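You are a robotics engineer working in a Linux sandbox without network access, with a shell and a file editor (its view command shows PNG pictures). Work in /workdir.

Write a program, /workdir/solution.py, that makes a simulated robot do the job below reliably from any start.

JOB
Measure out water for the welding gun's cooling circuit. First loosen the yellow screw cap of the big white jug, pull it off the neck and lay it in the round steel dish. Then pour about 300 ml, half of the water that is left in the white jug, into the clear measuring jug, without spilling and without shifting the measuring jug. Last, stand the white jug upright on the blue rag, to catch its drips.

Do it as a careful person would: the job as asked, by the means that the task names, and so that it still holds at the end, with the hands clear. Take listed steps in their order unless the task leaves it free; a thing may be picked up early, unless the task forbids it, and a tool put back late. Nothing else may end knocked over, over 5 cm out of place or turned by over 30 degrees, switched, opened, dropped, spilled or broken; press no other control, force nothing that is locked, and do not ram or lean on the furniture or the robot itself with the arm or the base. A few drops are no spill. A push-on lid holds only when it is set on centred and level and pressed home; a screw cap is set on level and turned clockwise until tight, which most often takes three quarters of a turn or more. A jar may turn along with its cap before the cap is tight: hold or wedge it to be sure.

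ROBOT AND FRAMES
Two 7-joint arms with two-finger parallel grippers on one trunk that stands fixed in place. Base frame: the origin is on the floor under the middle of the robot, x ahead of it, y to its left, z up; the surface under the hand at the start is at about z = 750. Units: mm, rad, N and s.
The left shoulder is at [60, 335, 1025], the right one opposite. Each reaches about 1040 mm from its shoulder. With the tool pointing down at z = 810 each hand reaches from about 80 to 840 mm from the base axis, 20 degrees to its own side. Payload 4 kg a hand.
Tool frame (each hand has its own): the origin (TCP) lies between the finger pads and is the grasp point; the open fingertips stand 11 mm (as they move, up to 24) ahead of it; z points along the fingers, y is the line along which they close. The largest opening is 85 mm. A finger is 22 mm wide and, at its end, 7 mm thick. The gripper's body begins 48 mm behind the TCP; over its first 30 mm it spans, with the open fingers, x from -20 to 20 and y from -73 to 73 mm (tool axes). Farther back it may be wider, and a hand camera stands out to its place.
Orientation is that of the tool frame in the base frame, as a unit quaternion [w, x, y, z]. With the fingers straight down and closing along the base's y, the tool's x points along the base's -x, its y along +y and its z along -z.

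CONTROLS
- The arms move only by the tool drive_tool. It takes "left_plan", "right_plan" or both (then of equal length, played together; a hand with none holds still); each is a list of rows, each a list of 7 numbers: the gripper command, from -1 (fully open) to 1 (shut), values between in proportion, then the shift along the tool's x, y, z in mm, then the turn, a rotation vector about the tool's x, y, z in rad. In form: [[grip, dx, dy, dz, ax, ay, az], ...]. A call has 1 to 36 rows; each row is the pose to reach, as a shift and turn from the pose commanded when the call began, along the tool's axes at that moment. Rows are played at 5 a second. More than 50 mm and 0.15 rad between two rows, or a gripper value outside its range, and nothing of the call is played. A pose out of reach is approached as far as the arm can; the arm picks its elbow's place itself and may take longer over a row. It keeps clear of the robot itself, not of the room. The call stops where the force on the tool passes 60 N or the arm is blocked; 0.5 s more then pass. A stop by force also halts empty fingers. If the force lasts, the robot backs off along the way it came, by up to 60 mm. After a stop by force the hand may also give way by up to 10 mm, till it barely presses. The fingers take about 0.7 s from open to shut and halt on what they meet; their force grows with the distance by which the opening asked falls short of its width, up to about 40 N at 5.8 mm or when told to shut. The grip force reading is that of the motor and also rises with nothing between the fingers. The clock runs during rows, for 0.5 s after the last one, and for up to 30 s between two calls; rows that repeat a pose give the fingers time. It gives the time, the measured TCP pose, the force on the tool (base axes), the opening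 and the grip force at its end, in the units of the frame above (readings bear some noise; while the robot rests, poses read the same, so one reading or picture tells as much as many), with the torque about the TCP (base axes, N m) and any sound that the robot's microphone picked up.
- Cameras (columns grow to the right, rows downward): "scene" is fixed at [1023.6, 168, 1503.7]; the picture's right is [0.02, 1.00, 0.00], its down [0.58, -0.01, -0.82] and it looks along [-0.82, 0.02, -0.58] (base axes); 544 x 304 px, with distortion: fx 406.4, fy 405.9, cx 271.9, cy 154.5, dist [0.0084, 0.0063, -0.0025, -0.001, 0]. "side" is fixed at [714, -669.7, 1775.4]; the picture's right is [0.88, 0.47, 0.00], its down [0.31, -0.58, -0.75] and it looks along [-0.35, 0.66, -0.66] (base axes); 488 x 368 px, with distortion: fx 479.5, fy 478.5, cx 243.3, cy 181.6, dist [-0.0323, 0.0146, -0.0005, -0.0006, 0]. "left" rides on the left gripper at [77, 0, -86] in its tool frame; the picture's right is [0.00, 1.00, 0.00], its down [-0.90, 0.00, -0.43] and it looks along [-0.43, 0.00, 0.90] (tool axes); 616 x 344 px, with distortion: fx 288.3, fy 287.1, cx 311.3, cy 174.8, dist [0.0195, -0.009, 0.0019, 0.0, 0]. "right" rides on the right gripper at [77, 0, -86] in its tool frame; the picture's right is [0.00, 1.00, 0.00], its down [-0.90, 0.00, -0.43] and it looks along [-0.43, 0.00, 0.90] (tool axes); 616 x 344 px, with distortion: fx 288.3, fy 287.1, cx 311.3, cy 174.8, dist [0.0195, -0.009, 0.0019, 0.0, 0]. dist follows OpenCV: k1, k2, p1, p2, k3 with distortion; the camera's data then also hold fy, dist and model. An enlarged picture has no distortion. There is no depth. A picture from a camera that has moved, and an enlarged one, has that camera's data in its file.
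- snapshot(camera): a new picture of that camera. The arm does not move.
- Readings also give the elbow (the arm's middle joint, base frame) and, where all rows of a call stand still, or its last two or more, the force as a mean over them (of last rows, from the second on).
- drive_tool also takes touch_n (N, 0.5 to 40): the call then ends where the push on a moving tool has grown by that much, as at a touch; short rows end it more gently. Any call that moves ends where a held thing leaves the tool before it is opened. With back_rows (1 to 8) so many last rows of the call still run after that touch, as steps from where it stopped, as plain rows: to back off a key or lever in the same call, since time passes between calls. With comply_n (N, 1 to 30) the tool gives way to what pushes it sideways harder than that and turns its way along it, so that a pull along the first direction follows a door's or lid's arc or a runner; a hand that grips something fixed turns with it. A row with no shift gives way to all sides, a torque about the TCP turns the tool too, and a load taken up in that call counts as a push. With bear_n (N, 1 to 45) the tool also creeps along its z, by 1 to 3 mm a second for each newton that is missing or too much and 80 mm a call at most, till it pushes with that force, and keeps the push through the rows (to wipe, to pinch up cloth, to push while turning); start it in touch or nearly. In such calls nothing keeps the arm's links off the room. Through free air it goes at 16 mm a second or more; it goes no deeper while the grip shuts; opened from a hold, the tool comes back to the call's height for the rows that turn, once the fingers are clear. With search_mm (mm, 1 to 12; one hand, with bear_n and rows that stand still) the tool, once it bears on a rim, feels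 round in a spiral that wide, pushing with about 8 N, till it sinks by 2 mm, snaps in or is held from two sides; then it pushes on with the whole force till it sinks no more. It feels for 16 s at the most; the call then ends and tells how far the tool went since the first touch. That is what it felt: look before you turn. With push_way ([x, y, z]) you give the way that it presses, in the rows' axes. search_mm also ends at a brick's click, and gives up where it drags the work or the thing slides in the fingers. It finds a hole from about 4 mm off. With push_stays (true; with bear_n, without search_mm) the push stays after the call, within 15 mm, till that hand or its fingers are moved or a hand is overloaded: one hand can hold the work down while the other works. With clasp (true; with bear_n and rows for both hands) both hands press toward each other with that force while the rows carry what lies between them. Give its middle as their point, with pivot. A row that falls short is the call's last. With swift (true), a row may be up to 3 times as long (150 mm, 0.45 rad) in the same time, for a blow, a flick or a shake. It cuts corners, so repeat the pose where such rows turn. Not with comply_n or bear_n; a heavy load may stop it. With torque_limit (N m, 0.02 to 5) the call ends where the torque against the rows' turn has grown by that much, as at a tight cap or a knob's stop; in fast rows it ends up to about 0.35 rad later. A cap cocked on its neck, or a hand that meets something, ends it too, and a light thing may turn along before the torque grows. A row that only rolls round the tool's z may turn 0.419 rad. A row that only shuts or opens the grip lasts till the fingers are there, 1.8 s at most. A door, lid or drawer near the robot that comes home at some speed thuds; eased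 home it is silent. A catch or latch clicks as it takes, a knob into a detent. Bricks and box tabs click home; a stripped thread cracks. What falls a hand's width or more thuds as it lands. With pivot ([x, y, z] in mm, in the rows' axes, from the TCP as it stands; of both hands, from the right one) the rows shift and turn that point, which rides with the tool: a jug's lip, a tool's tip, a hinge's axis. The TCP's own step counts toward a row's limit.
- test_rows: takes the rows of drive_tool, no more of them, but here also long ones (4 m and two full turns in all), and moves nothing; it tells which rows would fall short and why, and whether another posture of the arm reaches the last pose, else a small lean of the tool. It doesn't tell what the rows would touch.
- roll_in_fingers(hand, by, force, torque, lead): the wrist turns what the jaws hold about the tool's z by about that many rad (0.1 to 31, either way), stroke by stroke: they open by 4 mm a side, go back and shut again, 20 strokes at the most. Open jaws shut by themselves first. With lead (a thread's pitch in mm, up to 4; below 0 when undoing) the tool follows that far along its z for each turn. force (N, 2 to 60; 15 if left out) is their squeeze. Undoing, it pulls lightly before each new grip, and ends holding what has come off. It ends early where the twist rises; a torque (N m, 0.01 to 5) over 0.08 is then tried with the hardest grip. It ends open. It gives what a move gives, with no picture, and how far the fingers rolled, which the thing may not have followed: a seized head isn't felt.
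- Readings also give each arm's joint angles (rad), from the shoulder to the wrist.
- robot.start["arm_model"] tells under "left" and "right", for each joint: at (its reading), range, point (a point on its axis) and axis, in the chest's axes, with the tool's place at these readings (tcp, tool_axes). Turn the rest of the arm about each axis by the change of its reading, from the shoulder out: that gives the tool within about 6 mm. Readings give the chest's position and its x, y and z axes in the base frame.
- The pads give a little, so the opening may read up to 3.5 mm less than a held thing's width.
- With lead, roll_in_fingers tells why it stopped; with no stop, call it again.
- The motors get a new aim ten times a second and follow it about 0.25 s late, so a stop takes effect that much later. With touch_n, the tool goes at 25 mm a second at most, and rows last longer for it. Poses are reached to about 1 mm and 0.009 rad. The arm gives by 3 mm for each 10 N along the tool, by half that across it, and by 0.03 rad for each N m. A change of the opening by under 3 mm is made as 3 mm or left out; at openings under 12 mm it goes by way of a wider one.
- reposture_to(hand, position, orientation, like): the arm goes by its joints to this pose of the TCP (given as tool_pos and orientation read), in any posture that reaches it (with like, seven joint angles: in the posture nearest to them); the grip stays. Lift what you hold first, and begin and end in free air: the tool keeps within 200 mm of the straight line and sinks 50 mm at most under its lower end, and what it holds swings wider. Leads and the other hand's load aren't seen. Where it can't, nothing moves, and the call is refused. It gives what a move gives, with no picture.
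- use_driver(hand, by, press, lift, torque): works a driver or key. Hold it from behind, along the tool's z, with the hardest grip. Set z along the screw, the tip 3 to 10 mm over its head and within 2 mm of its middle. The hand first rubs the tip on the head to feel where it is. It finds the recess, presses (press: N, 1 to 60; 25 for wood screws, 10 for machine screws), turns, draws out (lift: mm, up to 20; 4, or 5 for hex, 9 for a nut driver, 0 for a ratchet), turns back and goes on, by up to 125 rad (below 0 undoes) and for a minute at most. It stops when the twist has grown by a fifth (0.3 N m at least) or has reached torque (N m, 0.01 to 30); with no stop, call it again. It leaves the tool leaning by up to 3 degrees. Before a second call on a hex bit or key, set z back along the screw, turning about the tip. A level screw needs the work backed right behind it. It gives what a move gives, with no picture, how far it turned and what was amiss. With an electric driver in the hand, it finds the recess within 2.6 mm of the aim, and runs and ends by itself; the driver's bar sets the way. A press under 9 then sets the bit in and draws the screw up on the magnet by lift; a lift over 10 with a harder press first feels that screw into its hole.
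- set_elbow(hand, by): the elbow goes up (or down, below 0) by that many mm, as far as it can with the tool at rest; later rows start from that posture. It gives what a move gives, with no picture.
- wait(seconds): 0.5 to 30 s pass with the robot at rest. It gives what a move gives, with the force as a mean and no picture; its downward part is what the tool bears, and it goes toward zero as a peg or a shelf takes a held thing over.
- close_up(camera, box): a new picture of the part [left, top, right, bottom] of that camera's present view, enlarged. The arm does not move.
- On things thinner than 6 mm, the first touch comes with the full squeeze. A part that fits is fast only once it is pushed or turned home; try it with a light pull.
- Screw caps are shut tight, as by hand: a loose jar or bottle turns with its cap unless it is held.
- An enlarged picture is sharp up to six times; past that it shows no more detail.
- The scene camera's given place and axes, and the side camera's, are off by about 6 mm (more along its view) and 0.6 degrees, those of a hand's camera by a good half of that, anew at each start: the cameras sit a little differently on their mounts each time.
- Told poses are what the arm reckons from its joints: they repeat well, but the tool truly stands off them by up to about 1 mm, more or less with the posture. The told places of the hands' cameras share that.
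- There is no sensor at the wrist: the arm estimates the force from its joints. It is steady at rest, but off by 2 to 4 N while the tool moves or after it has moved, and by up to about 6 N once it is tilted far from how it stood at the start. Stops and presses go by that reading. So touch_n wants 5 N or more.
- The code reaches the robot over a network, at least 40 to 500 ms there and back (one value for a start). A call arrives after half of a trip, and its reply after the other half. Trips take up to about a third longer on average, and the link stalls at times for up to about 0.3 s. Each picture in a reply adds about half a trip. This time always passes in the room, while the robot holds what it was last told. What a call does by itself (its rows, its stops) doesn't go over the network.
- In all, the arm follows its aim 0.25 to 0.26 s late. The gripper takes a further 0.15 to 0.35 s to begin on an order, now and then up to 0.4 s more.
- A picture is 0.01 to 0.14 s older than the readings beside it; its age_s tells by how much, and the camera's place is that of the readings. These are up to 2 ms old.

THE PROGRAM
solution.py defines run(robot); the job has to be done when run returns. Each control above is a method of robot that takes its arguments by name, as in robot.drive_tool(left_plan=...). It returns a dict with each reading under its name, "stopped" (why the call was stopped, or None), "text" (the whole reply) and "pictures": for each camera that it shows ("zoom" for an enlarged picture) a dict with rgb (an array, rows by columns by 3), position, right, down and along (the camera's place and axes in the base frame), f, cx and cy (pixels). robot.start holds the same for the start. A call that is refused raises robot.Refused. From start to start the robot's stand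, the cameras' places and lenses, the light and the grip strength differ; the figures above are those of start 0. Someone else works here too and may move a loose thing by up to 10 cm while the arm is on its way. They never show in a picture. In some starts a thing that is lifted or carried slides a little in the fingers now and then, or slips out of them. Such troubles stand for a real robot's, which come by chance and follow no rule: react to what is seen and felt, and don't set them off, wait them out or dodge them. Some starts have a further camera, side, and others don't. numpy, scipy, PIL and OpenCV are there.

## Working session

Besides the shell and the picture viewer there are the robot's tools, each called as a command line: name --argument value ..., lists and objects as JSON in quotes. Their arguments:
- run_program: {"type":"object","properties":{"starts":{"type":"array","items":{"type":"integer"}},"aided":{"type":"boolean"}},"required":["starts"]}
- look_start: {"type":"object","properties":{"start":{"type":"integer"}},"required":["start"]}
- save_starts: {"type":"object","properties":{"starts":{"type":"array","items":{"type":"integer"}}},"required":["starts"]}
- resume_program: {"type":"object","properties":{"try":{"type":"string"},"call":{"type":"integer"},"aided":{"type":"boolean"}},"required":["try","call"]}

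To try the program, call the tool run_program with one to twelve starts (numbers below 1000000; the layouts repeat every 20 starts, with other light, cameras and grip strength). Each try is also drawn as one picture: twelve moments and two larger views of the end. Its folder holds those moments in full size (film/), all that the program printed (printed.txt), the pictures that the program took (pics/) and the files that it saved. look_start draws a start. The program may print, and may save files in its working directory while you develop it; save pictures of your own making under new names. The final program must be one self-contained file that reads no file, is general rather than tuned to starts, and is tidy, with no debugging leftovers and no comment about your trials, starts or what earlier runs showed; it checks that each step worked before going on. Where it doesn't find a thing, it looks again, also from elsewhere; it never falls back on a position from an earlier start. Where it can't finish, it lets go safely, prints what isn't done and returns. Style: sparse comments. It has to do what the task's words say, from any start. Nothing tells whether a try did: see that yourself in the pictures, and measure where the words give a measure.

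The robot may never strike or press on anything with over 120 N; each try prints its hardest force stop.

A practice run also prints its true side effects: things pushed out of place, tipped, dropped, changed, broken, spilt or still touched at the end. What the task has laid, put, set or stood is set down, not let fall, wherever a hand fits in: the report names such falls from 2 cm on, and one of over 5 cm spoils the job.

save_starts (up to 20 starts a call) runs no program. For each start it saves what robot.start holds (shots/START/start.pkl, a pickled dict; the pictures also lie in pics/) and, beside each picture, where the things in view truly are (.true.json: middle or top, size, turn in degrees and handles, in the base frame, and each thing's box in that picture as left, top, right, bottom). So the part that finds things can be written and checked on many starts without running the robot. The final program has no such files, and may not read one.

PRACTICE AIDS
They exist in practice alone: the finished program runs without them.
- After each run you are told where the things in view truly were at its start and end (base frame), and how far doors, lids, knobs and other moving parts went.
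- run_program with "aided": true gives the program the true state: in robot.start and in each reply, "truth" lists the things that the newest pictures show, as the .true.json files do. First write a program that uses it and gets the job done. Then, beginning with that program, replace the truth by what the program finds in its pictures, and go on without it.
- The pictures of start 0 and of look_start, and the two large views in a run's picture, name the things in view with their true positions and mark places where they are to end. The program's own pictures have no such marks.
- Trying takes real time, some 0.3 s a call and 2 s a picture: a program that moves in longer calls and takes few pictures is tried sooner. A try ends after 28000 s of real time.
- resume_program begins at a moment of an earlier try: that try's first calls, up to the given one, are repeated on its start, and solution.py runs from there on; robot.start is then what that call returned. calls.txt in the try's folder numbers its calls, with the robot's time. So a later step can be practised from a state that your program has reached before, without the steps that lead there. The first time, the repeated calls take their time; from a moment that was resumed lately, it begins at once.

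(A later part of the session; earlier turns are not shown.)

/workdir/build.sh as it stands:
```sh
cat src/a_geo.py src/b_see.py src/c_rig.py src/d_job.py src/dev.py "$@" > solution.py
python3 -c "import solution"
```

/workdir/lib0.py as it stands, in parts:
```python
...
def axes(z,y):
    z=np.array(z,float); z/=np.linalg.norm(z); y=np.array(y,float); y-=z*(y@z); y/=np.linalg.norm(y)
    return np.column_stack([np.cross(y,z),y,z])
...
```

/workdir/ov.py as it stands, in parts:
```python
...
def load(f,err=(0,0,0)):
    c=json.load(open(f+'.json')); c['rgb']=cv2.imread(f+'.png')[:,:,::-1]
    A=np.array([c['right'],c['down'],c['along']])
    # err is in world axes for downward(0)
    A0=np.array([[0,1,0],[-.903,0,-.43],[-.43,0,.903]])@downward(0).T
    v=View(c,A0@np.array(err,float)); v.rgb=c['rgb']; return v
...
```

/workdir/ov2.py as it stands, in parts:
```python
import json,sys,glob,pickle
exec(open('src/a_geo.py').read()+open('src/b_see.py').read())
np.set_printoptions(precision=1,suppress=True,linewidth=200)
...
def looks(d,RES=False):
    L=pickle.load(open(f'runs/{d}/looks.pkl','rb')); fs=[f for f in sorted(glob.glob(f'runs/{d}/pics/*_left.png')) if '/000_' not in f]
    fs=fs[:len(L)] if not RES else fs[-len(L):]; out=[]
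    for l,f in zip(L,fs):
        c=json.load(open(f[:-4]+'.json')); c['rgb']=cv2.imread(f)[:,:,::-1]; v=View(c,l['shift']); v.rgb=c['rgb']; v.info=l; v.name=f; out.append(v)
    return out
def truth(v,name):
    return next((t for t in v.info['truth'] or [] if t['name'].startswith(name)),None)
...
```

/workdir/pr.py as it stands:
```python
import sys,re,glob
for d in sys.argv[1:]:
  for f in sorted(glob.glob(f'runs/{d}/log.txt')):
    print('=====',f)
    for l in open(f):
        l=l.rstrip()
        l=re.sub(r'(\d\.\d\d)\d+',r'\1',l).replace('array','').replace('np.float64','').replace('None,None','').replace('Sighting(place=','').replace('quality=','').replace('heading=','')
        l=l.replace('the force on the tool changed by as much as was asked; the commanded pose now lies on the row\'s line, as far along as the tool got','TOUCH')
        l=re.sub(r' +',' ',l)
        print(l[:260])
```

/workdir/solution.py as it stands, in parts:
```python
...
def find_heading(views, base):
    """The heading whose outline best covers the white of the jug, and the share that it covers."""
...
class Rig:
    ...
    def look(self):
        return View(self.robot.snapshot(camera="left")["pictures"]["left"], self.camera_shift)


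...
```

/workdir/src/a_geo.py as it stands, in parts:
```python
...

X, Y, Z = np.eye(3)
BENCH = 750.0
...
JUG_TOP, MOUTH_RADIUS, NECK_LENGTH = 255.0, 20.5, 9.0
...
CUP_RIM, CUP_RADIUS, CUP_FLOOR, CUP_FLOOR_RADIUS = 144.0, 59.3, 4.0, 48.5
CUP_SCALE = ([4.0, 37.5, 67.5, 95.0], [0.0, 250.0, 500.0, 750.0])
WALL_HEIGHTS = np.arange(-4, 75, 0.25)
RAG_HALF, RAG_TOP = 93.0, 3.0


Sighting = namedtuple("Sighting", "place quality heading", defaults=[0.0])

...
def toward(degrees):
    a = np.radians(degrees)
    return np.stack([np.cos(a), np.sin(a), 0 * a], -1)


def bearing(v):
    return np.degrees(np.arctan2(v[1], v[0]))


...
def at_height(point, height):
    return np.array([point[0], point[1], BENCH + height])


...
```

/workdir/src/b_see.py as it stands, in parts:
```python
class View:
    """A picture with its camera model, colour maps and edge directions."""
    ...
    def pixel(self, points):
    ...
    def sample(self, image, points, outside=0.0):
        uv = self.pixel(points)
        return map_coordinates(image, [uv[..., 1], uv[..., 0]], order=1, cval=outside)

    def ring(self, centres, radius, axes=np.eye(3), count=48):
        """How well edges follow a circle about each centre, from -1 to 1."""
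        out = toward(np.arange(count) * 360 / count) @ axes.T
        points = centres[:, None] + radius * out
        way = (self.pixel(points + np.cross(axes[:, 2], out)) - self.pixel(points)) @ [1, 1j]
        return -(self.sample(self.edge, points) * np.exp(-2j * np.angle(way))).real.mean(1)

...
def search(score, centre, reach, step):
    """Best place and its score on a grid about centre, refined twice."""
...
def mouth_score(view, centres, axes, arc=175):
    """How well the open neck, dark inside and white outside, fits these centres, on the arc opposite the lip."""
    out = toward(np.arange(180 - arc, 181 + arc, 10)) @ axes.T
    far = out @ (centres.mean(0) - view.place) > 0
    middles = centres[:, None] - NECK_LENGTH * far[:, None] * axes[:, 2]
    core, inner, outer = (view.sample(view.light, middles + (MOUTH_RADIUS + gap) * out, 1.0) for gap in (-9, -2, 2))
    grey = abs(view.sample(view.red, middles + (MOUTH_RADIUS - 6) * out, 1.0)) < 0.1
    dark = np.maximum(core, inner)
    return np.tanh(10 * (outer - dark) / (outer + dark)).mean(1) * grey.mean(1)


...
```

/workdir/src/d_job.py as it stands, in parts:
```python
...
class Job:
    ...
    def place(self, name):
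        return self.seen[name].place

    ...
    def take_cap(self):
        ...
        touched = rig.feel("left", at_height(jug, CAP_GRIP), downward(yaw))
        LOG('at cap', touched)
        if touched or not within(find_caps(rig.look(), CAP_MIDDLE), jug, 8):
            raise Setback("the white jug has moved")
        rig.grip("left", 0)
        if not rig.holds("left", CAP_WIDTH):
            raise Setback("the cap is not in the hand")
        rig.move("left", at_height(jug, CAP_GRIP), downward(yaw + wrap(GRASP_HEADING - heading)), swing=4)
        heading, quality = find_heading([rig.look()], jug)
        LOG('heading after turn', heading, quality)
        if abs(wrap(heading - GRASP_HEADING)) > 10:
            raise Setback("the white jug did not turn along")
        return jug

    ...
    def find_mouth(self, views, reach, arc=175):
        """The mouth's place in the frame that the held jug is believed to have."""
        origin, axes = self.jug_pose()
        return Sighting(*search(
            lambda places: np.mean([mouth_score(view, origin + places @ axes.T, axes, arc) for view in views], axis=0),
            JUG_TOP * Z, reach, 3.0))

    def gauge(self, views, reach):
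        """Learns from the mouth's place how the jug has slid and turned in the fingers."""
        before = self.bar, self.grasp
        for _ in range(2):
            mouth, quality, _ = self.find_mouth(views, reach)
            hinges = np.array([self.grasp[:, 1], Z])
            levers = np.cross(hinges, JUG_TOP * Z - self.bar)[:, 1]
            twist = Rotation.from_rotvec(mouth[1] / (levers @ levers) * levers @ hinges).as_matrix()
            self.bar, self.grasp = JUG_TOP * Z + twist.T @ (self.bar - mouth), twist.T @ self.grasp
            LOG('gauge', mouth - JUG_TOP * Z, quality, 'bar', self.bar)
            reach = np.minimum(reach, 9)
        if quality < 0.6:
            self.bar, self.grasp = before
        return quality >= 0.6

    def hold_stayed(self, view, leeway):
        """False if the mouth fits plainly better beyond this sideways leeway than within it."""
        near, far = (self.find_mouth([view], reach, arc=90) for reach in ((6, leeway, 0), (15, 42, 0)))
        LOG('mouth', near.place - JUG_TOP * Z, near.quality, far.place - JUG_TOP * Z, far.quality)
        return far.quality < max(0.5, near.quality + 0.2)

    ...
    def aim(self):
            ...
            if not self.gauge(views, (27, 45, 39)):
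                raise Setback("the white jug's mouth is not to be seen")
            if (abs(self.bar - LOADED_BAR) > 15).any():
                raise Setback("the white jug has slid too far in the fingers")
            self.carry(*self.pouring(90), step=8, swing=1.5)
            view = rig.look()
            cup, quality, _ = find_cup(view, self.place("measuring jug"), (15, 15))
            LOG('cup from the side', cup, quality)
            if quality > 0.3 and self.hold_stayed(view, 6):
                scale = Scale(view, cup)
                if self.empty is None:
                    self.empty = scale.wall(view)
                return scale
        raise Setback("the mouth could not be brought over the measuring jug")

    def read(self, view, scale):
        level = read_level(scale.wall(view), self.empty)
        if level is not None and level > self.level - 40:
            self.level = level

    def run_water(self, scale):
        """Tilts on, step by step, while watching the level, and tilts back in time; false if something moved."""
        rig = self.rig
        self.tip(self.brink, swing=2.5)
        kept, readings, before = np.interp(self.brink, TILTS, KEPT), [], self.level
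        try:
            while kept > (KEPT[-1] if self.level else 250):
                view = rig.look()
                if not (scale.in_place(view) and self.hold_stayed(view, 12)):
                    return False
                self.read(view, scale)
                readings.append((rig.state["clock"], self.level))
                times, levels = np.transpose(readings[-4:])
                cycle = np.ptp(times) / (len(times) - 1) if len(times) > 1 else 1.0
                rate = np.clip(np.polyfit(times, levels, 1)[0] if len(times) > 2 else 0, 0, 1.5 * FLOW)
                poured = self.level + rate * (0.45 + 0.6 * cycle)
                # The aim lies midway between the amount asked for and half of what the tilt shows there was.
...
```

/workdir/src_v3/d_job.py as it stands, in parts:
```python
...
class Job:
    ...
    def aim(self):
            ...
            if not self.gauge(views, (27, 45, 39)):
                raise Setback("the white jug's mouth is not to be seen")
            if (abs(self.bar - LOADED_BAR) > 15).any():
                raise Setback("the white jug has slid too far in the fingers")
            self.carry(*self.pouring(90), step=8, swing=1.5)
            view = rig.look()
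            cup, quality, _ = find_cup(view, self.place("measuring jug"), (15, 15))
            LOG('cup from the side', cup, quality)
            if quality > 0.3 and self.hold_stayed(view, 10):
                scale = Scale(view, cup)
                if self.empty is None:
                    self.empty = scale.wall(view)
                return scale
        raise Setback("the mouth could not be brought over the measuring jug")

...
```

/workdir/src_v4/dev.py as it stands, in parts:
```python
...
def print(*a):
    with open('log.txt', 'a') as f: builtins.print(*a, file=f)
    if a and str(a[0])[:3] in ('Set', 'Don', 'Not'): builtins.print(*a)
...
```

```bash
cd /workdir; python3 - <<'E'
p='src/b_see.py'; s=open(p).read()
s=s.replace('''    dark = np.maximum(core, inner)
    return np.tanh(10 * (outer - dark) / (outer + dark)).mean(1) * grey.mean(1)
''','''    dark, white = np.maximum(core, inner), np.minimum(outer / view.light.mean(), 1)
    return np.tanh(10 * (outer - dark) / (outer + dark)).mean(1) * grey.mean(1) * white.mean(1)
''')
open(p,'w').write(s)
p='src/d_job.py'; s=open(p).read()
s=s.replace('''        """False if the mouth fits plainly better beyond this sideways leeway than within it."""
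        near, far = (self.find_mouth([view], reach, arc=90) for reach in ((6, leeway, 0), (15, 42, 0)))
''','''        """False if the mouth fits plainly better beyond this sideways leeway than in its place."""
        near, far = (self.find_mouth([view], reach, arc=90) for reach in ((6, 3, 0), (15, 42, 0)))
''')
s=s.replace('''        return far.quality < max(0.5, near.quality + 0.2)''','''        return abs(far.place[1]) < leeway or far.quality < max(0.5, near.quality + 0.2)''')
s=s.replace("self.hold_stayed(view, 6)","self.hold_stayed(view, 10)").replace("self.hold_stayed(view, 12)","self.hold_stayed(view, 17)")
open(p,'w').write(s)
E
cat > t16.py <<'E'
from ov2 import *
def LOG(*a): pass
for d in sys.argv[1:]:
  print(d); n=0
  for v in looks(d):
    p,R=v.info['right']; bar,g=v.info['hold']; A=R@g.T; o=p-A@bar
    tilt=np.degrees(np.arccos(A[2,2]))
    if tilt<88.5: continue
    f=lambda reach: search(lambda P: mouth_score(v,o+P@A.T,A,90),JUG_TOP*Z,reach,3.0)
    a,b=f((15,42,0)),f((6,3,0))
    if abs(a[0][1])>8: print('%.1f %.0f'%(v.info['clock'],tilt),' | %3.0f %.2f  %3.0f %3.0f %.2f'%(b[0][1],b[1],a[0][0],a[0][1],a[1]), 'ALARM' if a[1]>max(.5,b[1]+.2) else '')
E
python3 t16.py 029_start22 029_start20 029_start21 022_start7 018_start4; python3 pr.py 029_start20 | sed 's/| w.*//' | cut -c1-190 | awk '{t=($1=="T")?$2:$1} (t>143 && t<164)'
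```

```text
029_start22
202.6 116  |  -2 0.56  -15  27 0.52 
204.2 118  |  -4 0.44  -13  18 0.52 
266.9 103  |  -1 0.71  -13  34 0.78 
268.5 104  |  -1 0.75  -15  35 0.76 
270.1 104  |   0 0.77  -14  35 0.77 
271.9 105  |   1 0.75  -16  34 0.78 
276.8 105  |  -0 0.71  -16  32 0.79 
284.1 107  |  -2 0.71  -17  31 0.79 
029_start20
160.1 90  |   7 0.61   -5  17 0.92 ALARM
162.4 99  |  -5 0.08   -4  17 0.93 ALARM
163.6 100  |  -3 0.11   -4  18 0.93 ALARM
164.9 102  |  -6 0.07   -4  17 0.94 ALARM
166.1 103  |  -5 0.03   -3  19 0.91 ALARM
167.2 103  |  -7 0.04   -3  17 0.93 ALARM
168.4 104  |  -5 0.04   -2  18 0.88 ALARM
169.8 105  |  -6 0.02   -3  17 0.92 ALARM
171.0 105  |  -7 -0.01   -3  18 0.92 ALARM
172.1 106  |  -5 0.02   -2  18 0.91 ALARM
173.2 106  |  -6 0.04   -2  18 0.93 ALARM
174.3 107  |  -2 0.13   -2  18 0.91 ALARM
175.5 108  |  -6 0.02   -2  18 0.92 ALARM
176.6 108  |  -4 0.01   -2  18 0.92 ALARM
177.8 110  |  -3 0.07   -1  19 0.91 ALARM
178.9 110  |  -2 0.06   -1  19 0.89 ALARM
180.1 111  |  -4 0.06   -1  19 0.91 ALARM
181.2 112  |  -5 -0.01   -1  19 0.89 ALARM
182.5 113  |  -6 -0.01   -1  20 0.87 ALARM
183.6 115  |   7 0.21   -1  20 0.78 ALARM
185.6 116  |   7 0.21   -0  20 0.82 ALARM
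186.7 119  |   7 0.21   -1  20 0.71 ALARM
187.8 120  |   7 0.22    2  20 0.70 ALARM
188.9 122  |   7 0.18   -1  19 0.64 ALARM
190.1 122  |   6 0.15    0  20 0.59 ALARM
192.4 92  |   6 0.07   -5  25 0.82 ALARM
029_start21
258.4 115  |   7 0.70   -1  12 0.89 
259.9 117  |   7 0.70   -0  11 0.87 
261.6 117  |   7 0.66    1  13 0.81 
263.2 118  |   7 0.67    1  12 0.83 
264.8 119  |   6 0.61    0  13 0.79 
022_start7
192.3 118  |   5 0.62   14  25 0.73 
224.2 115  |   7 0.32    1  17 0.96 ALARM
225.5 117  |   7 0.28    1  18 0.92 ALARM
230.0 92  |  -7 0.28   -1  17 0.96 ALARM
233.4 92  |   7 0.26   -2  22 0.94 ALARM
018_start4
 T 147.6 deion[547, 349, 1002]-44.0,68 (mouth [ 452. 409. 1047.] in hand [ -3. 5. 254.] err [-4. 4. 2.] [-4. -2. -3.] rot [-1. -1. -0.])
147.6 over cup [0.56, 0.88, -0.90, 1.30, -1.22, -0.59, -0.18] 
 T 151.7 deion[547, 348, 1020]-61.0,84 (mouth [ 446. 413. 1033.] in hand [ -3. 6. 255.] err [-4. 5. 3.] [-5. -2. -3.] rot [-2. -1. -1.])
153.7 spot measuring jug ([424.7, 432. , 750. ]), 0.71, 0.0) 
156.4 gauge [-0.3 6. 1. ] 0.81 bar [-70.4 -3. 160.9] 
156.4 gauge [ 0.3 0.7 -1. ] 0.86 bar [-70.9 -3. 162. ] 
 T 160.1 deion[544, 348, 1005]-61.0,87 (mouth [ 440. 409. 1011.] in hand [ -6. 16. 257.] err [-7. 9. 4.] [-6. -3. -2.] rot [-6. -3. 3.])
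160.1 cup from the side [425.3 434.3 750. ] 0.55 
160.1 mouth [-2. 10. 0.] 0.76 [-4.7 16.7 0. ] 0.91 
160.1 floor [426.5 434.5 750. ] rim [[425.3 434.3 894. ]] 0.41 
 T 162.4 deion[540, 351, 1008]158.0,97 (mouth [437. 413. 994.] in hand [ -6. 15. 257.] err [-6. 8. 4.] [-6. -3. -2.] rot [-5. -2. 3.])
162.4 mouth [-4.7 16. 0. ] 0.91 [-4.3 17. 0. ] 0.93 
162.4 strips [52.5 23. 34.8 32.8] [3. 2. 3. 4.] 
162.4 tilt 99.3 kept 1000 level 0 rate 0.0 target 300 missing 300 rim 0.41 [] 
 T 163.6 deion[540, 351, 1007]154.0,98 (mouth [437. 413. 990.] in hand [ -5. 16. 257.] err [-6. 8. 4.] [-6. -2. -2.] rot [-5. -2. 3.])
163.6 mouth [-1.3 12. 0. ] 0.82 [-4.3 18. 0. ] 0.92 
163.6 strips [52.8 23.2 35.8 54.2] [3. 3. 3. 4.] 
163.6 tilt 100.1 kept 930 level 0 rate 0.0 target 300 missing 300 rim 0.39 [] 
```

```bash
cd /workdir; cat > t17.py <<'E'
from ov2 import *
def LOG(*a): pass
def old(view, centres, axes, arc=175):
    out = toward(np.arange(180 - arc, 181 + arc, 10)) @ axes.T
    far = out @ (centres.mean(0) - view.place) > 0
    middles = centres[:, None] - NECK_LENGTH * far[:, None] * axes[:, 2]
    core, inner, outer = (view.sample(view.light, middles + (MOUTH_RADIUS + gap) * out, 1.0) for gap in (-9, -2, 2))
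    grey = abs(view.sample(view.red, middles + (MOUTH_RADIUS - 6) * out, 1.0)) < 0.1
    dark = np.maximum(core, inner)
    return np.tanh(10 * (outer - dark) / (outer + dark)).mean(1) * grey.mean(1)
for d in sys.argv[1:]:
  s=d
  for v in looks(d):
    p,R=v.info['right']; bar,g=v.info['hold']; A=R@g.T; o=p-A@bar
    tilt=np.degrees(np.arccos(A[2,2]))
    if 82<tilt<88.5:
        r=[search(lambda P: fn(v,o+P@A.T,A),JUG_TOP*Z,(15,30,0),3.0) for fn in (old,mouth_score)]
        s+=' g%.2f/%.2f'%(r[0][1],r[1][1])+('!' if np.linalg.norm(r[0][0]-r[1][0])>3 else '')
    elif v.info['left'][0][2]>1160 and v.info['clock']>110:
        t=truth(v,'deion')
        if not t or t['centre'][2]>890: continue
        r=[search(lambda P: fn(v,P,np.eye(3)),at_height(t['centre'],JUG_TOP+2),(30,30,0),3.0) for fn in (old,mouth_score)]
        s+=' o%.2f/%.2f'%(r[0][1],r[1][1])+('!' if np.linalg.norm(r[0][0]-r[1][0])>3 else '')
  print(s)
E
python3 t17.py 029_start22 029_start20 029_start21 022_start7 026_start12 026_start17 026_start9 027_start0 027_start2 028_start1 017_start10 017_start11 017_start13 017_start14 017_start15 017_start16 017_start18 017_start19
```

```text
029_start22 g0.79/0.79 g0.92/0.89 o0.99/0.99
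029_start20 g0.81/0.81 g0.86/0.85 o0.99/0.99
029_start21 o0.99/0.99 g0.78/0.78 g0.88/0.85 o0.98/0.98
022_start7 g0.85/0.85 g0.77/0.74
026_start12 g0.87/0.87 g0.94/0.93 o0.99/0.99
026_start17 g0.74/0.74 g0.94/0.90 o0.98/0.98
026_start9 g0.70/0.70 g0.92/0.91 o0.99/0.99
027_start0 o0.99/0.99 g0.79/0.79 g0.75/0.75 g0.96/0.95 o0.98/0.98
027_start2 o0.87/0.87 o0.99/0.99 o0.99/0.99 g0.72/0.72 g0.81/0.81 g0.94/0.91 o0.99/0.99
028_start1 o0.92/0.92 o0.91/0.91 o0.99/0.99 o0.05/0.01! o0.99/0.99 g0.74/0.74 g0.69/0.69 g0.91/0.89 o0.98/0.98
017_start10 g0.75/0.75 g0.86/0.83 o0.98/0.98 o0.98/0.98 o0.98/0.98
017_start11 g0.82/0.82 g0.90/0.86 o0.99/0.99
017_start13 g0.63/0.63 g0.89/0.85 o0.96/0.96
017_start14 g0.82/0.82 g0.94/0.93 o0.99/0.99 o0.99/0.99 o0.99/0.99
017_start15 g0.80/0.80 g0.96/0.91 o0.98/0.98
017_start16 g0.74/0.74 g0.91/0.90 o0.99/0.99 o0.98/0.98 o0.99/0.99
017_start18 g0.65/0.65 g0.73/0.69 o0.99/0.99 g0.77/0.77 g0.91/0.88 o0.98/0.98 o0.97/0.97
017_start19 g0.80/0.80 g0.92/0.89 o0.98/0.98
```

```bash
cd /workdir; grep -h ' gauge ' runs/01[5-9]*/log.txt runs/02*/log.txt runs/01[5-7]*/printed.txt 2>/dev/null | sed -E 's/.*gauge \[[^]]*\] ([0-9.]{4}).*/\1/' | sort | uniq -c | head -14 | tr '\n' ';'; echo; for k in "capped jug" "open jug" dish "measuring jug" rag; do echo "$k:"; grep -h "spot $k " runs/01[5-9]*/log.txt runs/02*/log.txt runs/01[5-7]*/printed.txt 2>/dev/null | sed -E 's/.*quality=(np.float64\()?(-?[0-9.]{3,4}).*/\2/' | sort -n | head -14 | tr '\n' ' '; echo; done; grep -h "cup from the side" runs/01[5-9]*/log.txt runs/02*/log.txt runs/01[5-7]*/printed.txt | sed -E 's/.*\] ([0-9.]{4}).*/\1/' | sort -n | head -12 | tr '\n' ' '
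```

```text
      1 0.69;      1 0.72;      2 0.73;      5 0.74;      2 0.77;      5 0.78;      3 0.79;      9 0.80;      5 0.81;      3 0.82;     10 0.83;      5 0.84;      4 0.85;      2 0.86;
capped jug:
0.82 0.82 0.83 0.85 0.87 0.87 0.88 0.88 0.89 0.89 0.90 0.90 0.90 0.90 
open jug:
0.92 0.94 0.94 0.95 0.96 0.96 0.96 0.96 0.97 0.97 0.97 0.97 0.97 0.97 
dish:
0.39 0.40 0.40 0.41 0.42 0.42 0.43 0.44 0.50 0.56 0.59 0.59 0.61 0.62 
measuring jug:
0.42 0.42 0.43 0.43 0.44 0.44 0.44 0.44 0.44 0.45 0.45 0.45 0.45 0.45 
rag:
0.03 0.03 0.04 0.23 0.25 0.33 0.33 0.34 0.44 0.48 0.50 0.50 0.50 0.52 
0.42 0.43 0.43 0.43 0.44 0.44 0.44 0.44 0.45 0.45 0.46 0.49 
```

```bash
cd /workdir; python3 - <<'E'
p='src/d_job.py'; s=open(p).read()
s=s.replace('''        if quality < 0.6:
            self.bar, self.grasp = before
        return quality >= 0.6''','''        if quality < 0.5:
            self.bar, self.grasp = before
        return quality >= 0.5''')
open(p,'w').write(s)
E
cat > final.sh <<'E'
(cat src/a_geo.py; printf '\n\n'; cat src/b_see.py src/c_rig.py src/d_job.py) | grep -vE '^\s*LOG\(' > solution.py
python3 -c "import solution"; grep -c LOG solution.py; python3 -m pyflakes solution.py 2>&1 | head; awk 'length>120{print FILENAME": "FNR}' solution.py; wc -l solution.py
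E
sh final.sh; sed -n 85,104p solution.py
```

```text
0
python3.13: No module named pyflakes
906 solution.py
    axes = frame(0.903 * along - 0.43 * down, np.cross(down, along))
    return place - axes @ [77.0, 0.0, -86.0], axes


def jug_axes(heading, tilt=0.0):
    return turn(Z, heading) @ turn(Y, tilt)


# The bar is taken from the side, so that the pads bear the jug's tipping moment.
BAR_GRASP = frame(toward(-65) - np.tan(np.radians(15)) * Z, toward(25))


# Under the jug's weight the pads give by about this much.
LOADED_BAR, LOADED_GRASP = BAR + [1, -3, 1], turn(unit([3, 1.5, 2.5]), -4) @ BAR_GRASP


class View:
    """A picture with its camera model, colour maps and edge directions."""

    def __init__(self, picture, shift=np.zeros(3)):
```

```bash
cd /workdir; python3 - <<'E'
p='src/d_job.py'; s=open(p).read()
s=s.replace('''        heading, quality = find_heading([rig.look()], jug)
        LOG('heading after turn', heading, quality)
''','''        heading = find_heading([rig.look()], jug)[0]
        LOG('heading after turn', heading)
''')
open(p,'w').write(s)
p='src/a_geo.py'; s=open(p).read()
s=s.replace('''toward(25))


# Under''','''toward(25))
# Under''').replace('''RAG_HALF, RAG_TOP = 93.0, 3.0


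Sighting''','''RAG_HALF, RAG_TOP = 93.0, 3.0

Sighting''')
open(p,'w').write(s)
E
sh final.sh 2>/dev/null; python3 - <<'E'
import ast,collections
src=open('/workdir/solution.py').read(); t=ast.parse(src)
loads=collections.Counter(n.id for n in ast.walk(t) if isinstance(n,ast.Name) and isinstance(n.ctx,ast.Load))
attrs=collections.Counter(n.attr for n in ast.walk(t) if isinstance(n,ast.Attribute) and isinstance(n.ctx,ast.Load))
for n in ast.walk(t):
    if isinstance(n,ast.FunctionDef):
        if not loads[n.name] and not attrs[n.name] and not n.name.startswith('__'): print('unused fn',n.name)
        st={m.id for m in ast.walk(n) if isinstance(m,ast.Name) and isinstance(m.ctx,ast.Store)}|{a.arg for a in n.args.args}
        ld={m.id for m in ast.walk(n) if isinstance(m,ast.Name) and isinstance(m.ctx,ast.Load)}
        if st-ld-{'_'}: print(n.name,st-ld)
    if isinstance(n,ast.Attribute) and isinstance(n.ctx,ast.Store) and not attrs[n.attr]: print('attr',n.attr)
for n in t.body:
    if isinstance(n,ast.Assign):
        for m in ast.walk(n):
            if isinstance(m,ast.Name) and isinstance(m.ctx,ast.Store) and not loads[m.id]: print('const',m.id)
E
grep -n '#' solution.py
```

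```text
0
python3.13: No module named pyflakes
903 solution.py
unused fn run
const X
13:# Sizes in mm. Jug frame: origin under the neck, x away from the handle, z up.
17:# The water in ml that the jug keeps at a tilt in degrees.
92:# The bar is taken from the side, so that the pads bear the jug's tipping moment.
94:# Under the jug's weight the pads give by about this much.
417:# Here the right wrist is straight enough to bend over the other way, which keeps the elbow off the trunk.
494:        # Seen from two sides, the cap shows how the camera sits on its mount.
544:        # A jug that has slid in the fingers still hangs on them by the top of its handle.
608:        # The way to the dish leads round the measuring jug, not over it.
666:        # The farther the measuring jug stands, the more the white jug points away, to spare the shoulder.
775:                # The aim lies midway between the amount asked for and half of what the tilt shows there was.
```

```bash
cd /workdir; sed -i 's/^X, Y, Z = np.eye(3)$/_, Y, Z = np.eye(3)/' src/a_geo.py; sed -i 's/^_, Y, Z = np.eye(3)$/Y, Z = np.eye(3)[1:]/' src/a_geo.py; sh final.sh 2>/dev/null | tail -1; cp solution.py final_v1.py; rm -rf __pycache__; head -30 solution.py
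```

```text
903 solution.py
"""Uncap the white jug, pour half of its water into the measuring jug, stand it on the rag."""
from collections import namedtuple

import cv2
import numpy as np
from scipy.ndimage import map_coordinates
from scipy.spatial.transform import Rotation

Y, Z = np.eye(3)[1:]
BENCH = 750.0
LEFT_SHOULDER, RIGHT_SHOULDER = np.array([[60.0, 335.0, 1025.0], [60.0, -335.0, 1025.0]])

# Sizes in mm. Jug frame: origin under the neck, x away from the handle, z up.
JUG_TOP, MOUTH_RADIUS, NECK_LENGTH = 255.0, 20.5, 9.0
BAR, BAR_WIDTH = np.array([-70.0, 0.0, 160.0]), 24.0
LIP = np.array([MOUTH_RADIUS, 0.0, JUG_TOP])
# The water in ml that the jug keeps at a tilt in degrees.
TILTS = np.array([95, 99, 103, 107, 111, 115, 119, 123, 127, 131, 135.0])
KEPT = np.array([1227, 1007, 782, 568, 423, 325, 252, 197, 153, 117, 90.0])
CAP_WIDTH, CAP_HEIGHT, CAP_MIDDLE, CAP_ROLL = 48.0, 22.0, 260.0, 80.0
DISH_RIM, DISH_RADIUS, DISH_FLOOR = 42.0, 74.5, 14.0
CUP_RIM, CUP_RADIUS, CUP_FLOOR, CUP_FLOOR_RADIUS = 144.0, 59.3, 4.0, 48.5
CUP_SCALE = ([4.0, 37.5, 67.5, 95.0], [0.0, 250.0, 500.0, 750.0])
WALL_HEIGHTS = np.arange(-4, 75, 0.25)
RAG_HALF, RAG_TOP = 93.0, 3.0

Sighting = namedtuple("Sighting", "place quality heading", defaults=[0.0])


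class Setback(Exception):
```

run_program --starts '[123,244,365,486]'

```text
start 123: the program ran to its end; ended at 263 s after 125 calls; force stops 0; side effects: none; picture: runs/030_start123/film.png
truly, at the start (base frame, mm): deionised water jug middle [450.0, 150.0, 884.0], turned -90.0 degrees; measuring jug middle [445.0, 430.0, 822.0], turned 0.0 degrees; shop rag middle [413.0, -92.0, 753.0], its own corners [[316.0, 2.0, 753.0], [317.0, -183.0, 753.0], [503.0, -183.0, 755.0], [503.0, 2.0, 753.0]], 100% lying open; lid middle [450.0, 150.0, 1010.0], turned -90.0 degrees; wire brush middle [575.0, 520.0, 770.0], turned -86.0 degrees; parts dish middle [420.0, 630.0, 771.0], turned -90.0 degrees; reinforcing bracket middle [606.0, 308.0, 775.0], turned -86.0 degrees
truly, at the end (base frame, mm): deionised water jug middle [415.0, -91.0, 888.0], turned 1.0 degrees; measuring jug middle [445.0, 430.0, 822.0], turned 0.0 degrees; shop rag middle [412.0, -92.0, 753.0], its own corners [[316.0, 2.0, 753.0], [317.0, -183.0, 753.0], [503.0, -183.0, 755.0], [502.0, 2.0, 753.0]], 100% lying open; marker pen middle [568.0, -90.0, 759.0], turned -95.0 degrees; worn electrode cap middle [630.0, -75.0, 761.0], turned -90.0 degrees; worn electrode cap middle [650.0, -30.0, 761.0], turned -90.0 degrees; worn electrode cap middle [630.0, 15.0, 761.0], turned -90.0 degrees; clamp switch middle [441.0, -480.0, 839.0], turned to 0.0 degrees (shut 0.0, open 60.0); blue reset button middle [355.0, -480.0, 834.0], slid to -0.0 (shut 0.0, open 4.0); reinforcing bracket middle [610.0, 92.0, 775.0], turned -83.0 degrees; weld switch middle [441.0, -555.0, 839.0], turned to 0.0 degrees (shut 0.0, open 60.0); zero count button middle [355.0, -555.0, 834.0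], slid to -0.0 (shut 0.0, open 4.0); reinforcing bracket middle [606.0, 164.0, 775.0], turned -88.0 degrees; program dial middle [441.0, -630.0, 839.0], turned to 0.0 degrees (shut 0.0, open 90.0)
truly, parts that move: clamp switch turns from 0 (shut) to 60 (open) degrees: 0 at the start, 0 to 0 on the way, 0 at the end; blue reset button slides from 0 (shut) to 4 (open) mm: -0 at the start, -0 to -0 on the way, -0 at the end; green cooling water valve turns from 0 (shut) to 90 (open) degrees: 0 at the start, 0 to 0 on the way, 0 at the end; blue air valve turns from 0 (shut) to 90 (open) degrees: 0 at the start, 0 to 0 on the way, 0 at the end; weld switch turns from 0 (shut) to 60 (open) degrees: 0 at the start, 0 to 0 on the way, 0 at the end; zero count button slides from 0 (shut) to 4 (open) mm: -0 at the start, -0 to -0 on the way, -0 at the end; program dial turns from 0 (shut) to 90 (open) degrees: 0 at the start, 0 to 0 on the way, 0 at the end
Done, with about 297 ml in the measuring jug.

start 244: the program ran to its end; ended at 223 s after 129 calls; force stops 0; side effects: none; picture: runs/030_start244/film.png
truly, at the start (base frame, mm): deionised water jug middle [450.0, 100.0, 884.0], turned -90.0 degrees; measuring jug middle [445.0, 380.0, 822.0], turned 0.0 degrees; shop rag middle [413.0, -142.0, 753.0], its own corners [[316.0, -48.0, 753.0], [317.0, -233.0, 753.0], [503.0, -233.0, 755.0], [503.0, -48.0, 753.0]], 100% lying open; lid middle [450.0, 100.0, 1010.0], turned -90.0 degrees; reinforcing bracket middle [606.0, 258.0, 775.0], turned -86.0 degrees; marker pen middle [568.0, -140.0, 759.0], turned -95.0 degrees; reinforcing bracket middle [610.0, 186.0, 775.0], turned -96.0 degrees; reinforcing bracket middle [610.0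, 42.0, 775.0], turned -83.0 degrees; blue bracket tray middle [610.0, 150.0, 759.0], turned -90.0 degrees; wire brush middle [575.0, 470.0, 770.0], turned -86.0 degrees; reinforcing bracket middle [606.0, 114.0, 775.0], turned -88.0 degrees; worn electrode cap middle [630.0, -35.0, 761.0], turned -90.0 degrees
truly, at the end (base frame, mm): deionised water jug middle [408.0, -124.0, 888.0], turned -5.0 degrees; measuring jug middle [445.0, 380.0, 822.0], turned 0.0 degrees; shop rag middle [413.0, -142.0, 753.0], its own corners [[316.0, -48.0, 753.0], [317.0, -233.0, 753.0], [503.0, -233.0, 755.0], [503.0, -48.0, 753.0]], 100% lying open; marker pen middle [568.0, -140.0, 759.0], turned -95.0 degrees; worn electrode cap middle [630.0, -125.0, 761.0], turned -90.0 degrees; worn electrode cap middle [650.0, -80.0, 761.0], turned -90.0 degrees; worn electrode cap middle [630.0, -35.0, 761.0], turned -90.0 degrees; clamp switch middle [441.0, -530.0, 839.0], turned to 0.0 degrees (shut 0.0, open 60.0); blue reset button middle [355.0, -530.0, 834.0], slid to -0.0 (shut 0.0, open 4.0); reinforcing bracket middle [610.0, 42.0, 775.0], turned -83.0 degrees; weld switch middle [441.0, -605.0, 839.0], turned to 0.0 degrees (shut 0.0, open 60.0); zero count button middle [355.0, -605.0, 834.0], slid to -0.0 (shut 0.0, open 4.0); reinforcing bracket middle [606.0, 114.0, 775.0], turned -88.0 degrees; program dial middle [441.0, -680.0, 839.0], turned to 0.0 degrees (shut 0.0, open 90.0)
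truly, parts that move: yellow toggle lever turns from 0 (shut) to 60 (open) degrees: -0.1 at the start, -0.1 to -0.1 on the way, -0.1 at the end; green cooling water valve turns from 0 (shut) to 90 (open) degrees: 0 at the start, 0 to 0 on the way, 0 at the end; blue air valve turns from 0 (shut) to 90 (open) degrees: 0 at the start, 0 to 0 on the way, 0 at the end; clamp switch turns from 0 (shut) to 60 (open) degrees: 0 at the start, 0 to 0 on the way, 0 at the end; blue reset button slides from 0 (shut) to 4 (open) mm: -0 at the start, -0 to -0 on the way, -0 at the end; weld switch turns from 0 (shut) to 60 (open) degrees: 0 at the start, 0 to 0 on the way, 0 at the end; zero count button slides from 0 (shut) to 4 (open) mm: -0 at the start, -0 to -0 on the way, -0 at the end; program dial turns from 0 (shut) to 90 (open) degrees: 0 at the start, 0 to 0 on the way, 0 at the end
Done, with about 303 ml in the measuring jug.

start 365: the program ran to its end; ended at 234 s after 144 calls; force stops 0; side effects: none; picture: runs/030_start365/film.png
truly, at the start (base frame, mm): deionised water jug middle [400.0, 100.0, 884.0], turned -90.0 degrees; measuring jug middle [395.0, 380.0, 822.0], turned 0.0 degrees; shop rag middle [363.0, -142.0, 753.0], its own corners [[266.0, -48.0, 753.0], [267.0, -233.0, 753.0], [453.0, -233.0, 755.0], [453.0, -48.0, 753.0]], 100% lying open; lid middle [400.0, 100.0, 1010.0], turned -90.0 degrees; wire brush middle [525.0, 470.0, 770.0], turned -86.0 degrees; marker pen middle [518.0, -140.0, 759.0], turned -95.0 degrees; reinforcing bracket middle [560.0, 42.0, 775.0], turned -83.0 degrees; worn electrode cap middle [580.0, -35.0, 761.0], turned -90.0 degrees; reinforcing bracket middle [556.0, 258.0, 775.0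], turned -86.0 degrees; worn electrode cap middle [580.0, -125.0, 761.0], turned -90.0 degrees; worn electrode cap middle [600.0, -80.0, 761.0], turned -90.0 degrees; reinforcing bracket middle [556.0, 114.0, 775.0], turned -88.0 degrees; reinforcing bracket middle [560.0, 186.0, 775.0], turned -96.0 degrees
truly, at the end (base frame, mm): deionised water jug middle [363.0, -139.0, 888.0], turned 0.0 degrees; measuring jug middle [395.0, 380.0, 822.0], turned 0.0 degrees; shop rag middle [362.0, -142.0, 753.0], its own corners [[266.0, -48.0, 753.0], [267.0, -233.0, 753.0], [453.0, -234.0, 755.0], [452.0, -48.0, 753.0]], 100% lying open; marker pen middle [518.0, -140.0, 759.0], turned -95.0 degrees; worn electrode cap middle [600.0, -80.0, 761.0], turned -90.0 degrees; worn electrode cap middle [580.0, -35.0, 761.0], turned -90.0 degrees; clamp switch middle [391.0, -530.0, 839.0], turned to 0.0 degrees (shut 0.0, open 60.0); blue reset button middle [305.0, -530.0, 834.0], slid to -0.0 (shut 0.0, open 4.0); reinforcing bracket middle [560.0, 42.0, 775.0], turned -83.0 degrees; weld switch middle [391.0, -605.0, 839.0], turned to 0.0 degrees (shut 0.0, open 60.0); zero count button middle [305.0, -605.0, 834.0], slid to -0.0 (shut 0.0, open 4.0); reinforcing bracket middle [556.0, 114.0, 775.0], turned -88.0 degrees; program dial middle [391.0, -680.0, 839.0], turned to 0.0 degrees (shut 0.0, open 90.0)
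truly, parts that move: clamp switch turns from 0 (shut) to 60 (open) degrees: 0 at the start, 0 to 0 on the way, 0 at the end; blue reset button slides from 0 (shut) to 4 (open) mm: -0 at the start, -0 to -0 on the way, -0 at the end; green cooling water valve turns from 0 (shut) to 90 (open) degrees: 0 at the start, 0 to 0 on the way, 0 at the end; blue air valve turns from 0 (shut) to 90 (open) degrees: 0 at the start, 0 to 0 on the way, 0 at the end; yellow toggle lever turns from 0 (shut) to 60 (open) degrees: -0.1 at the start, -0.1 to -0.1 on the way, -0.1 at the end; weld switch turns from 0 (shut) to 60 (open) degrees: 0 at the start, 0 to 0 on the way, 0 at the end; zero count button slides from 0 (shut) to 4 (open) mm: -0 at the start, -0 to -0 on the way, -0 at the end; program dial turns from 0 (shut) to 90 (open) degrees: 0 at the start, 0 to 0 on the way, 0 at the end
Done, with about 289 ml in the measuring jug.

start 486: the program ran to its end; ended at 229 s after 131 calls; force stops 0; side effects: none; picture: runs/030_start486/film.png
truly, at the start (base frame, mm): deionised water jug middle [450.0, 150.0, 884.0], turned -90.0 degrees; measuring jug middle [445.0, 430.0, 822.0], turned 0.0 degrees; shop rag middle [413.0, -92.0, 753.0], its own corners [[316.0, 2.0, 753.0], [317.0, -183.0, 753.0], [503.0, -183.0, 755.0], [503.0, 2.0, 753.0]], 100% lying open; lid middle [450.0, 150.0, 1010.0], turned -90.0 degrees; marker pen middle [568.0, -90.0, 759.0], turned -95.0 degrees; reinforcing bracket middle [610.0, 92.0, 775.0], turned -83.0 degrees; worn electrode cap middle [630.0, 15.0, 761.0], turned -90.0 degrees
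truly, at the end (base frame, mm): deionised water jug middle [408.0, -78.0, 888.0], turned 0.0 degrees; measuring jug middle [445.0, 430.0, 822.0], turned 0.0 degrees; shop rag middle [413.0, -92.0, 753.0], its own corners [[316.0, 2.0, 753.0], [317.0, -183.0, 753.0], [503.0, -184.0, 755.0], [503.0, 2.0, 753.0]], 100% lying open; marker pen middle [568.0, -90.0, 759.0], turned -95.0 degrees; worn electrode cap middle [630.0, -75.0, 761.0], turned -90.0 degrees; worn electrode cap middle [650.0, -30.0, 761.0], turned -90.0 degrees; worn electrode cap middle [630.0, 15.0, 761.0], turned -90.0 degrees; clamp switch middle [441.0, -480.0, 839.0], turned to 0.0 degrees (shut 0.0, open 60.0); blue reset button middle [355.0, -480.0, 834.0], slid to -0.0 (shut 0.0, open 4.0); reinforcing bracket middle [610.0, 92.0, 775.0], turned -83.0 degrees; weld switch middle [441.0, -555.0, 839.0], turned to 0.0 degrees (shut 0.0, open 60.0); zero count button middle [355.0, -555.0, 834.0], slid to -0.0 (shut 0.0, open 4.0); reinforcing bracket middle [606.0, 164.0, 775.0], turned -88.0 degrees
truly, parts that move: clamp switch turns from 0 (shut) to 60 (open) degrees: 0 at the start, 0 to 0 on the way, 0 at the end; blue reset button slides from 0 (shut) to 4 (open) mm: -0 at the start, -0 to -0 on the way, -0 at the end; weld switch turns from 0 (shut) to 60 (open) degrees: 0 at the start, 0 to 0 on the way, 0 at the end; zero count button slides from 0 (shut) to 4 (open) mm: -0 at the start, -0 to -0 on the way, -0 at the end; green cooling water valve turns from 0 (shut) to 90 (open) degrees: 0 at the start, 0 to 0 on the way, 0 at the end; blue air valve turns from 0 (shut) to 90 (open) degrees: 0 at the start, 0 to 0 on the way, 0 at the end
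Done, with about 272 ml in the measuring jug.
```

```bash
cd /workdir; cat > chk.py <<'E'
import json,sys,glob
exec(open('src/a_geo.py').read()+open('src/b_see.py').read())
def LOG(*a): pass
rows=[]
for d in sys.argv[1:]:
    vs=[]
    for f in sorted(glob.glob(f'runs/{d}/pics/*_left.png'))[1:]:
        c=json.load(open(f[:-4]+'.json')); c['rgb']=cv2.imread(f)[:,:,::-1]; v=View(c); v.rgb=c['rgb']; vs.append(v)
    cup={0:[430,430],1:[430,380],2:[380,380]}[int(d.split('start')[1])%20%3]; cup=at_height(np.array(cup,float),0)
    dish=[v for v in vs if v.place[1]>520 and v.axes[2,2]<-.8 and v.place[2]>1050][-1]
    side=[v for v in vs if 950<v.place[2]<1050 and v.place[1]>cup[1]+100 and v.axes[2,2]>-.5][-1]
    rag=vs[-1]
    def crop(v,P,w,h,sc):
        u=v.pixel(P).astype(int); im=cv2.resize(v.rgb[:,:,::-1],None,fx=sc,fy=sc,interpolation=cv2.INTER_CUBIC)
        return im,u
    def cut(im,u,sc,W,H):
        im=cv2.copyMakeBorder(im,H,H,W,W,cv2.BORDER_CONSTANT); x,y=int(u[0]*sc)+W//2,int(u[1]*sc)+H//2
        return im[y:y+H,x:x+W].copy()
    im,u=crop(dish,cup+[-10,200,20],0,0,1.4); a=cut(im,u,1.4,300,330)
    sc=4.5; im,u=crop(side,cup+35*Z,0,0,sc); im=cv2.convertScaleAbs(im,alpha=1.6)
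    fl=search(lambda p: side.ring(p+CUP_FLOOR*Z,CUP_FLOOR_RADIUS),cup,(9,9,0),1.5)[0]
    for ml,col in ((250,(255,255,0)),(300,(0,255,0)),(350,(0,255,255))):
        h=np.interp(ml,CUP_SCALE[1],CUP_SCALE[0]); r=np.interp(h,[4,144],[48.5,58.3])
        for q in side.pixel(fl+h*Z+r*toward(bearing(fl-side.place)+np.array([-75,-60,-30,0,30,60,75]))): cv2.circle(im,tuple(((q+.5)*sc).astype(int)),1,col,-1)
    b=cut(im,u,sc,400,330)[::-1,::-1].copy()
    im,u=crop(rag,cup+[-20,-520,60],0,0,1.5); c=cut(im,u,1.5,330,330)
    cv2.putText(a,d,(4,18),0,.6,(0,255,0),2); rows.append(np.hstack([a,b,c]))
cv2.imwrite('v/a.png',np.vstack(rows))
E
python3 chk.py 030_start123 030_start244 030_start365 030_start486
```

```text
(no output)
```

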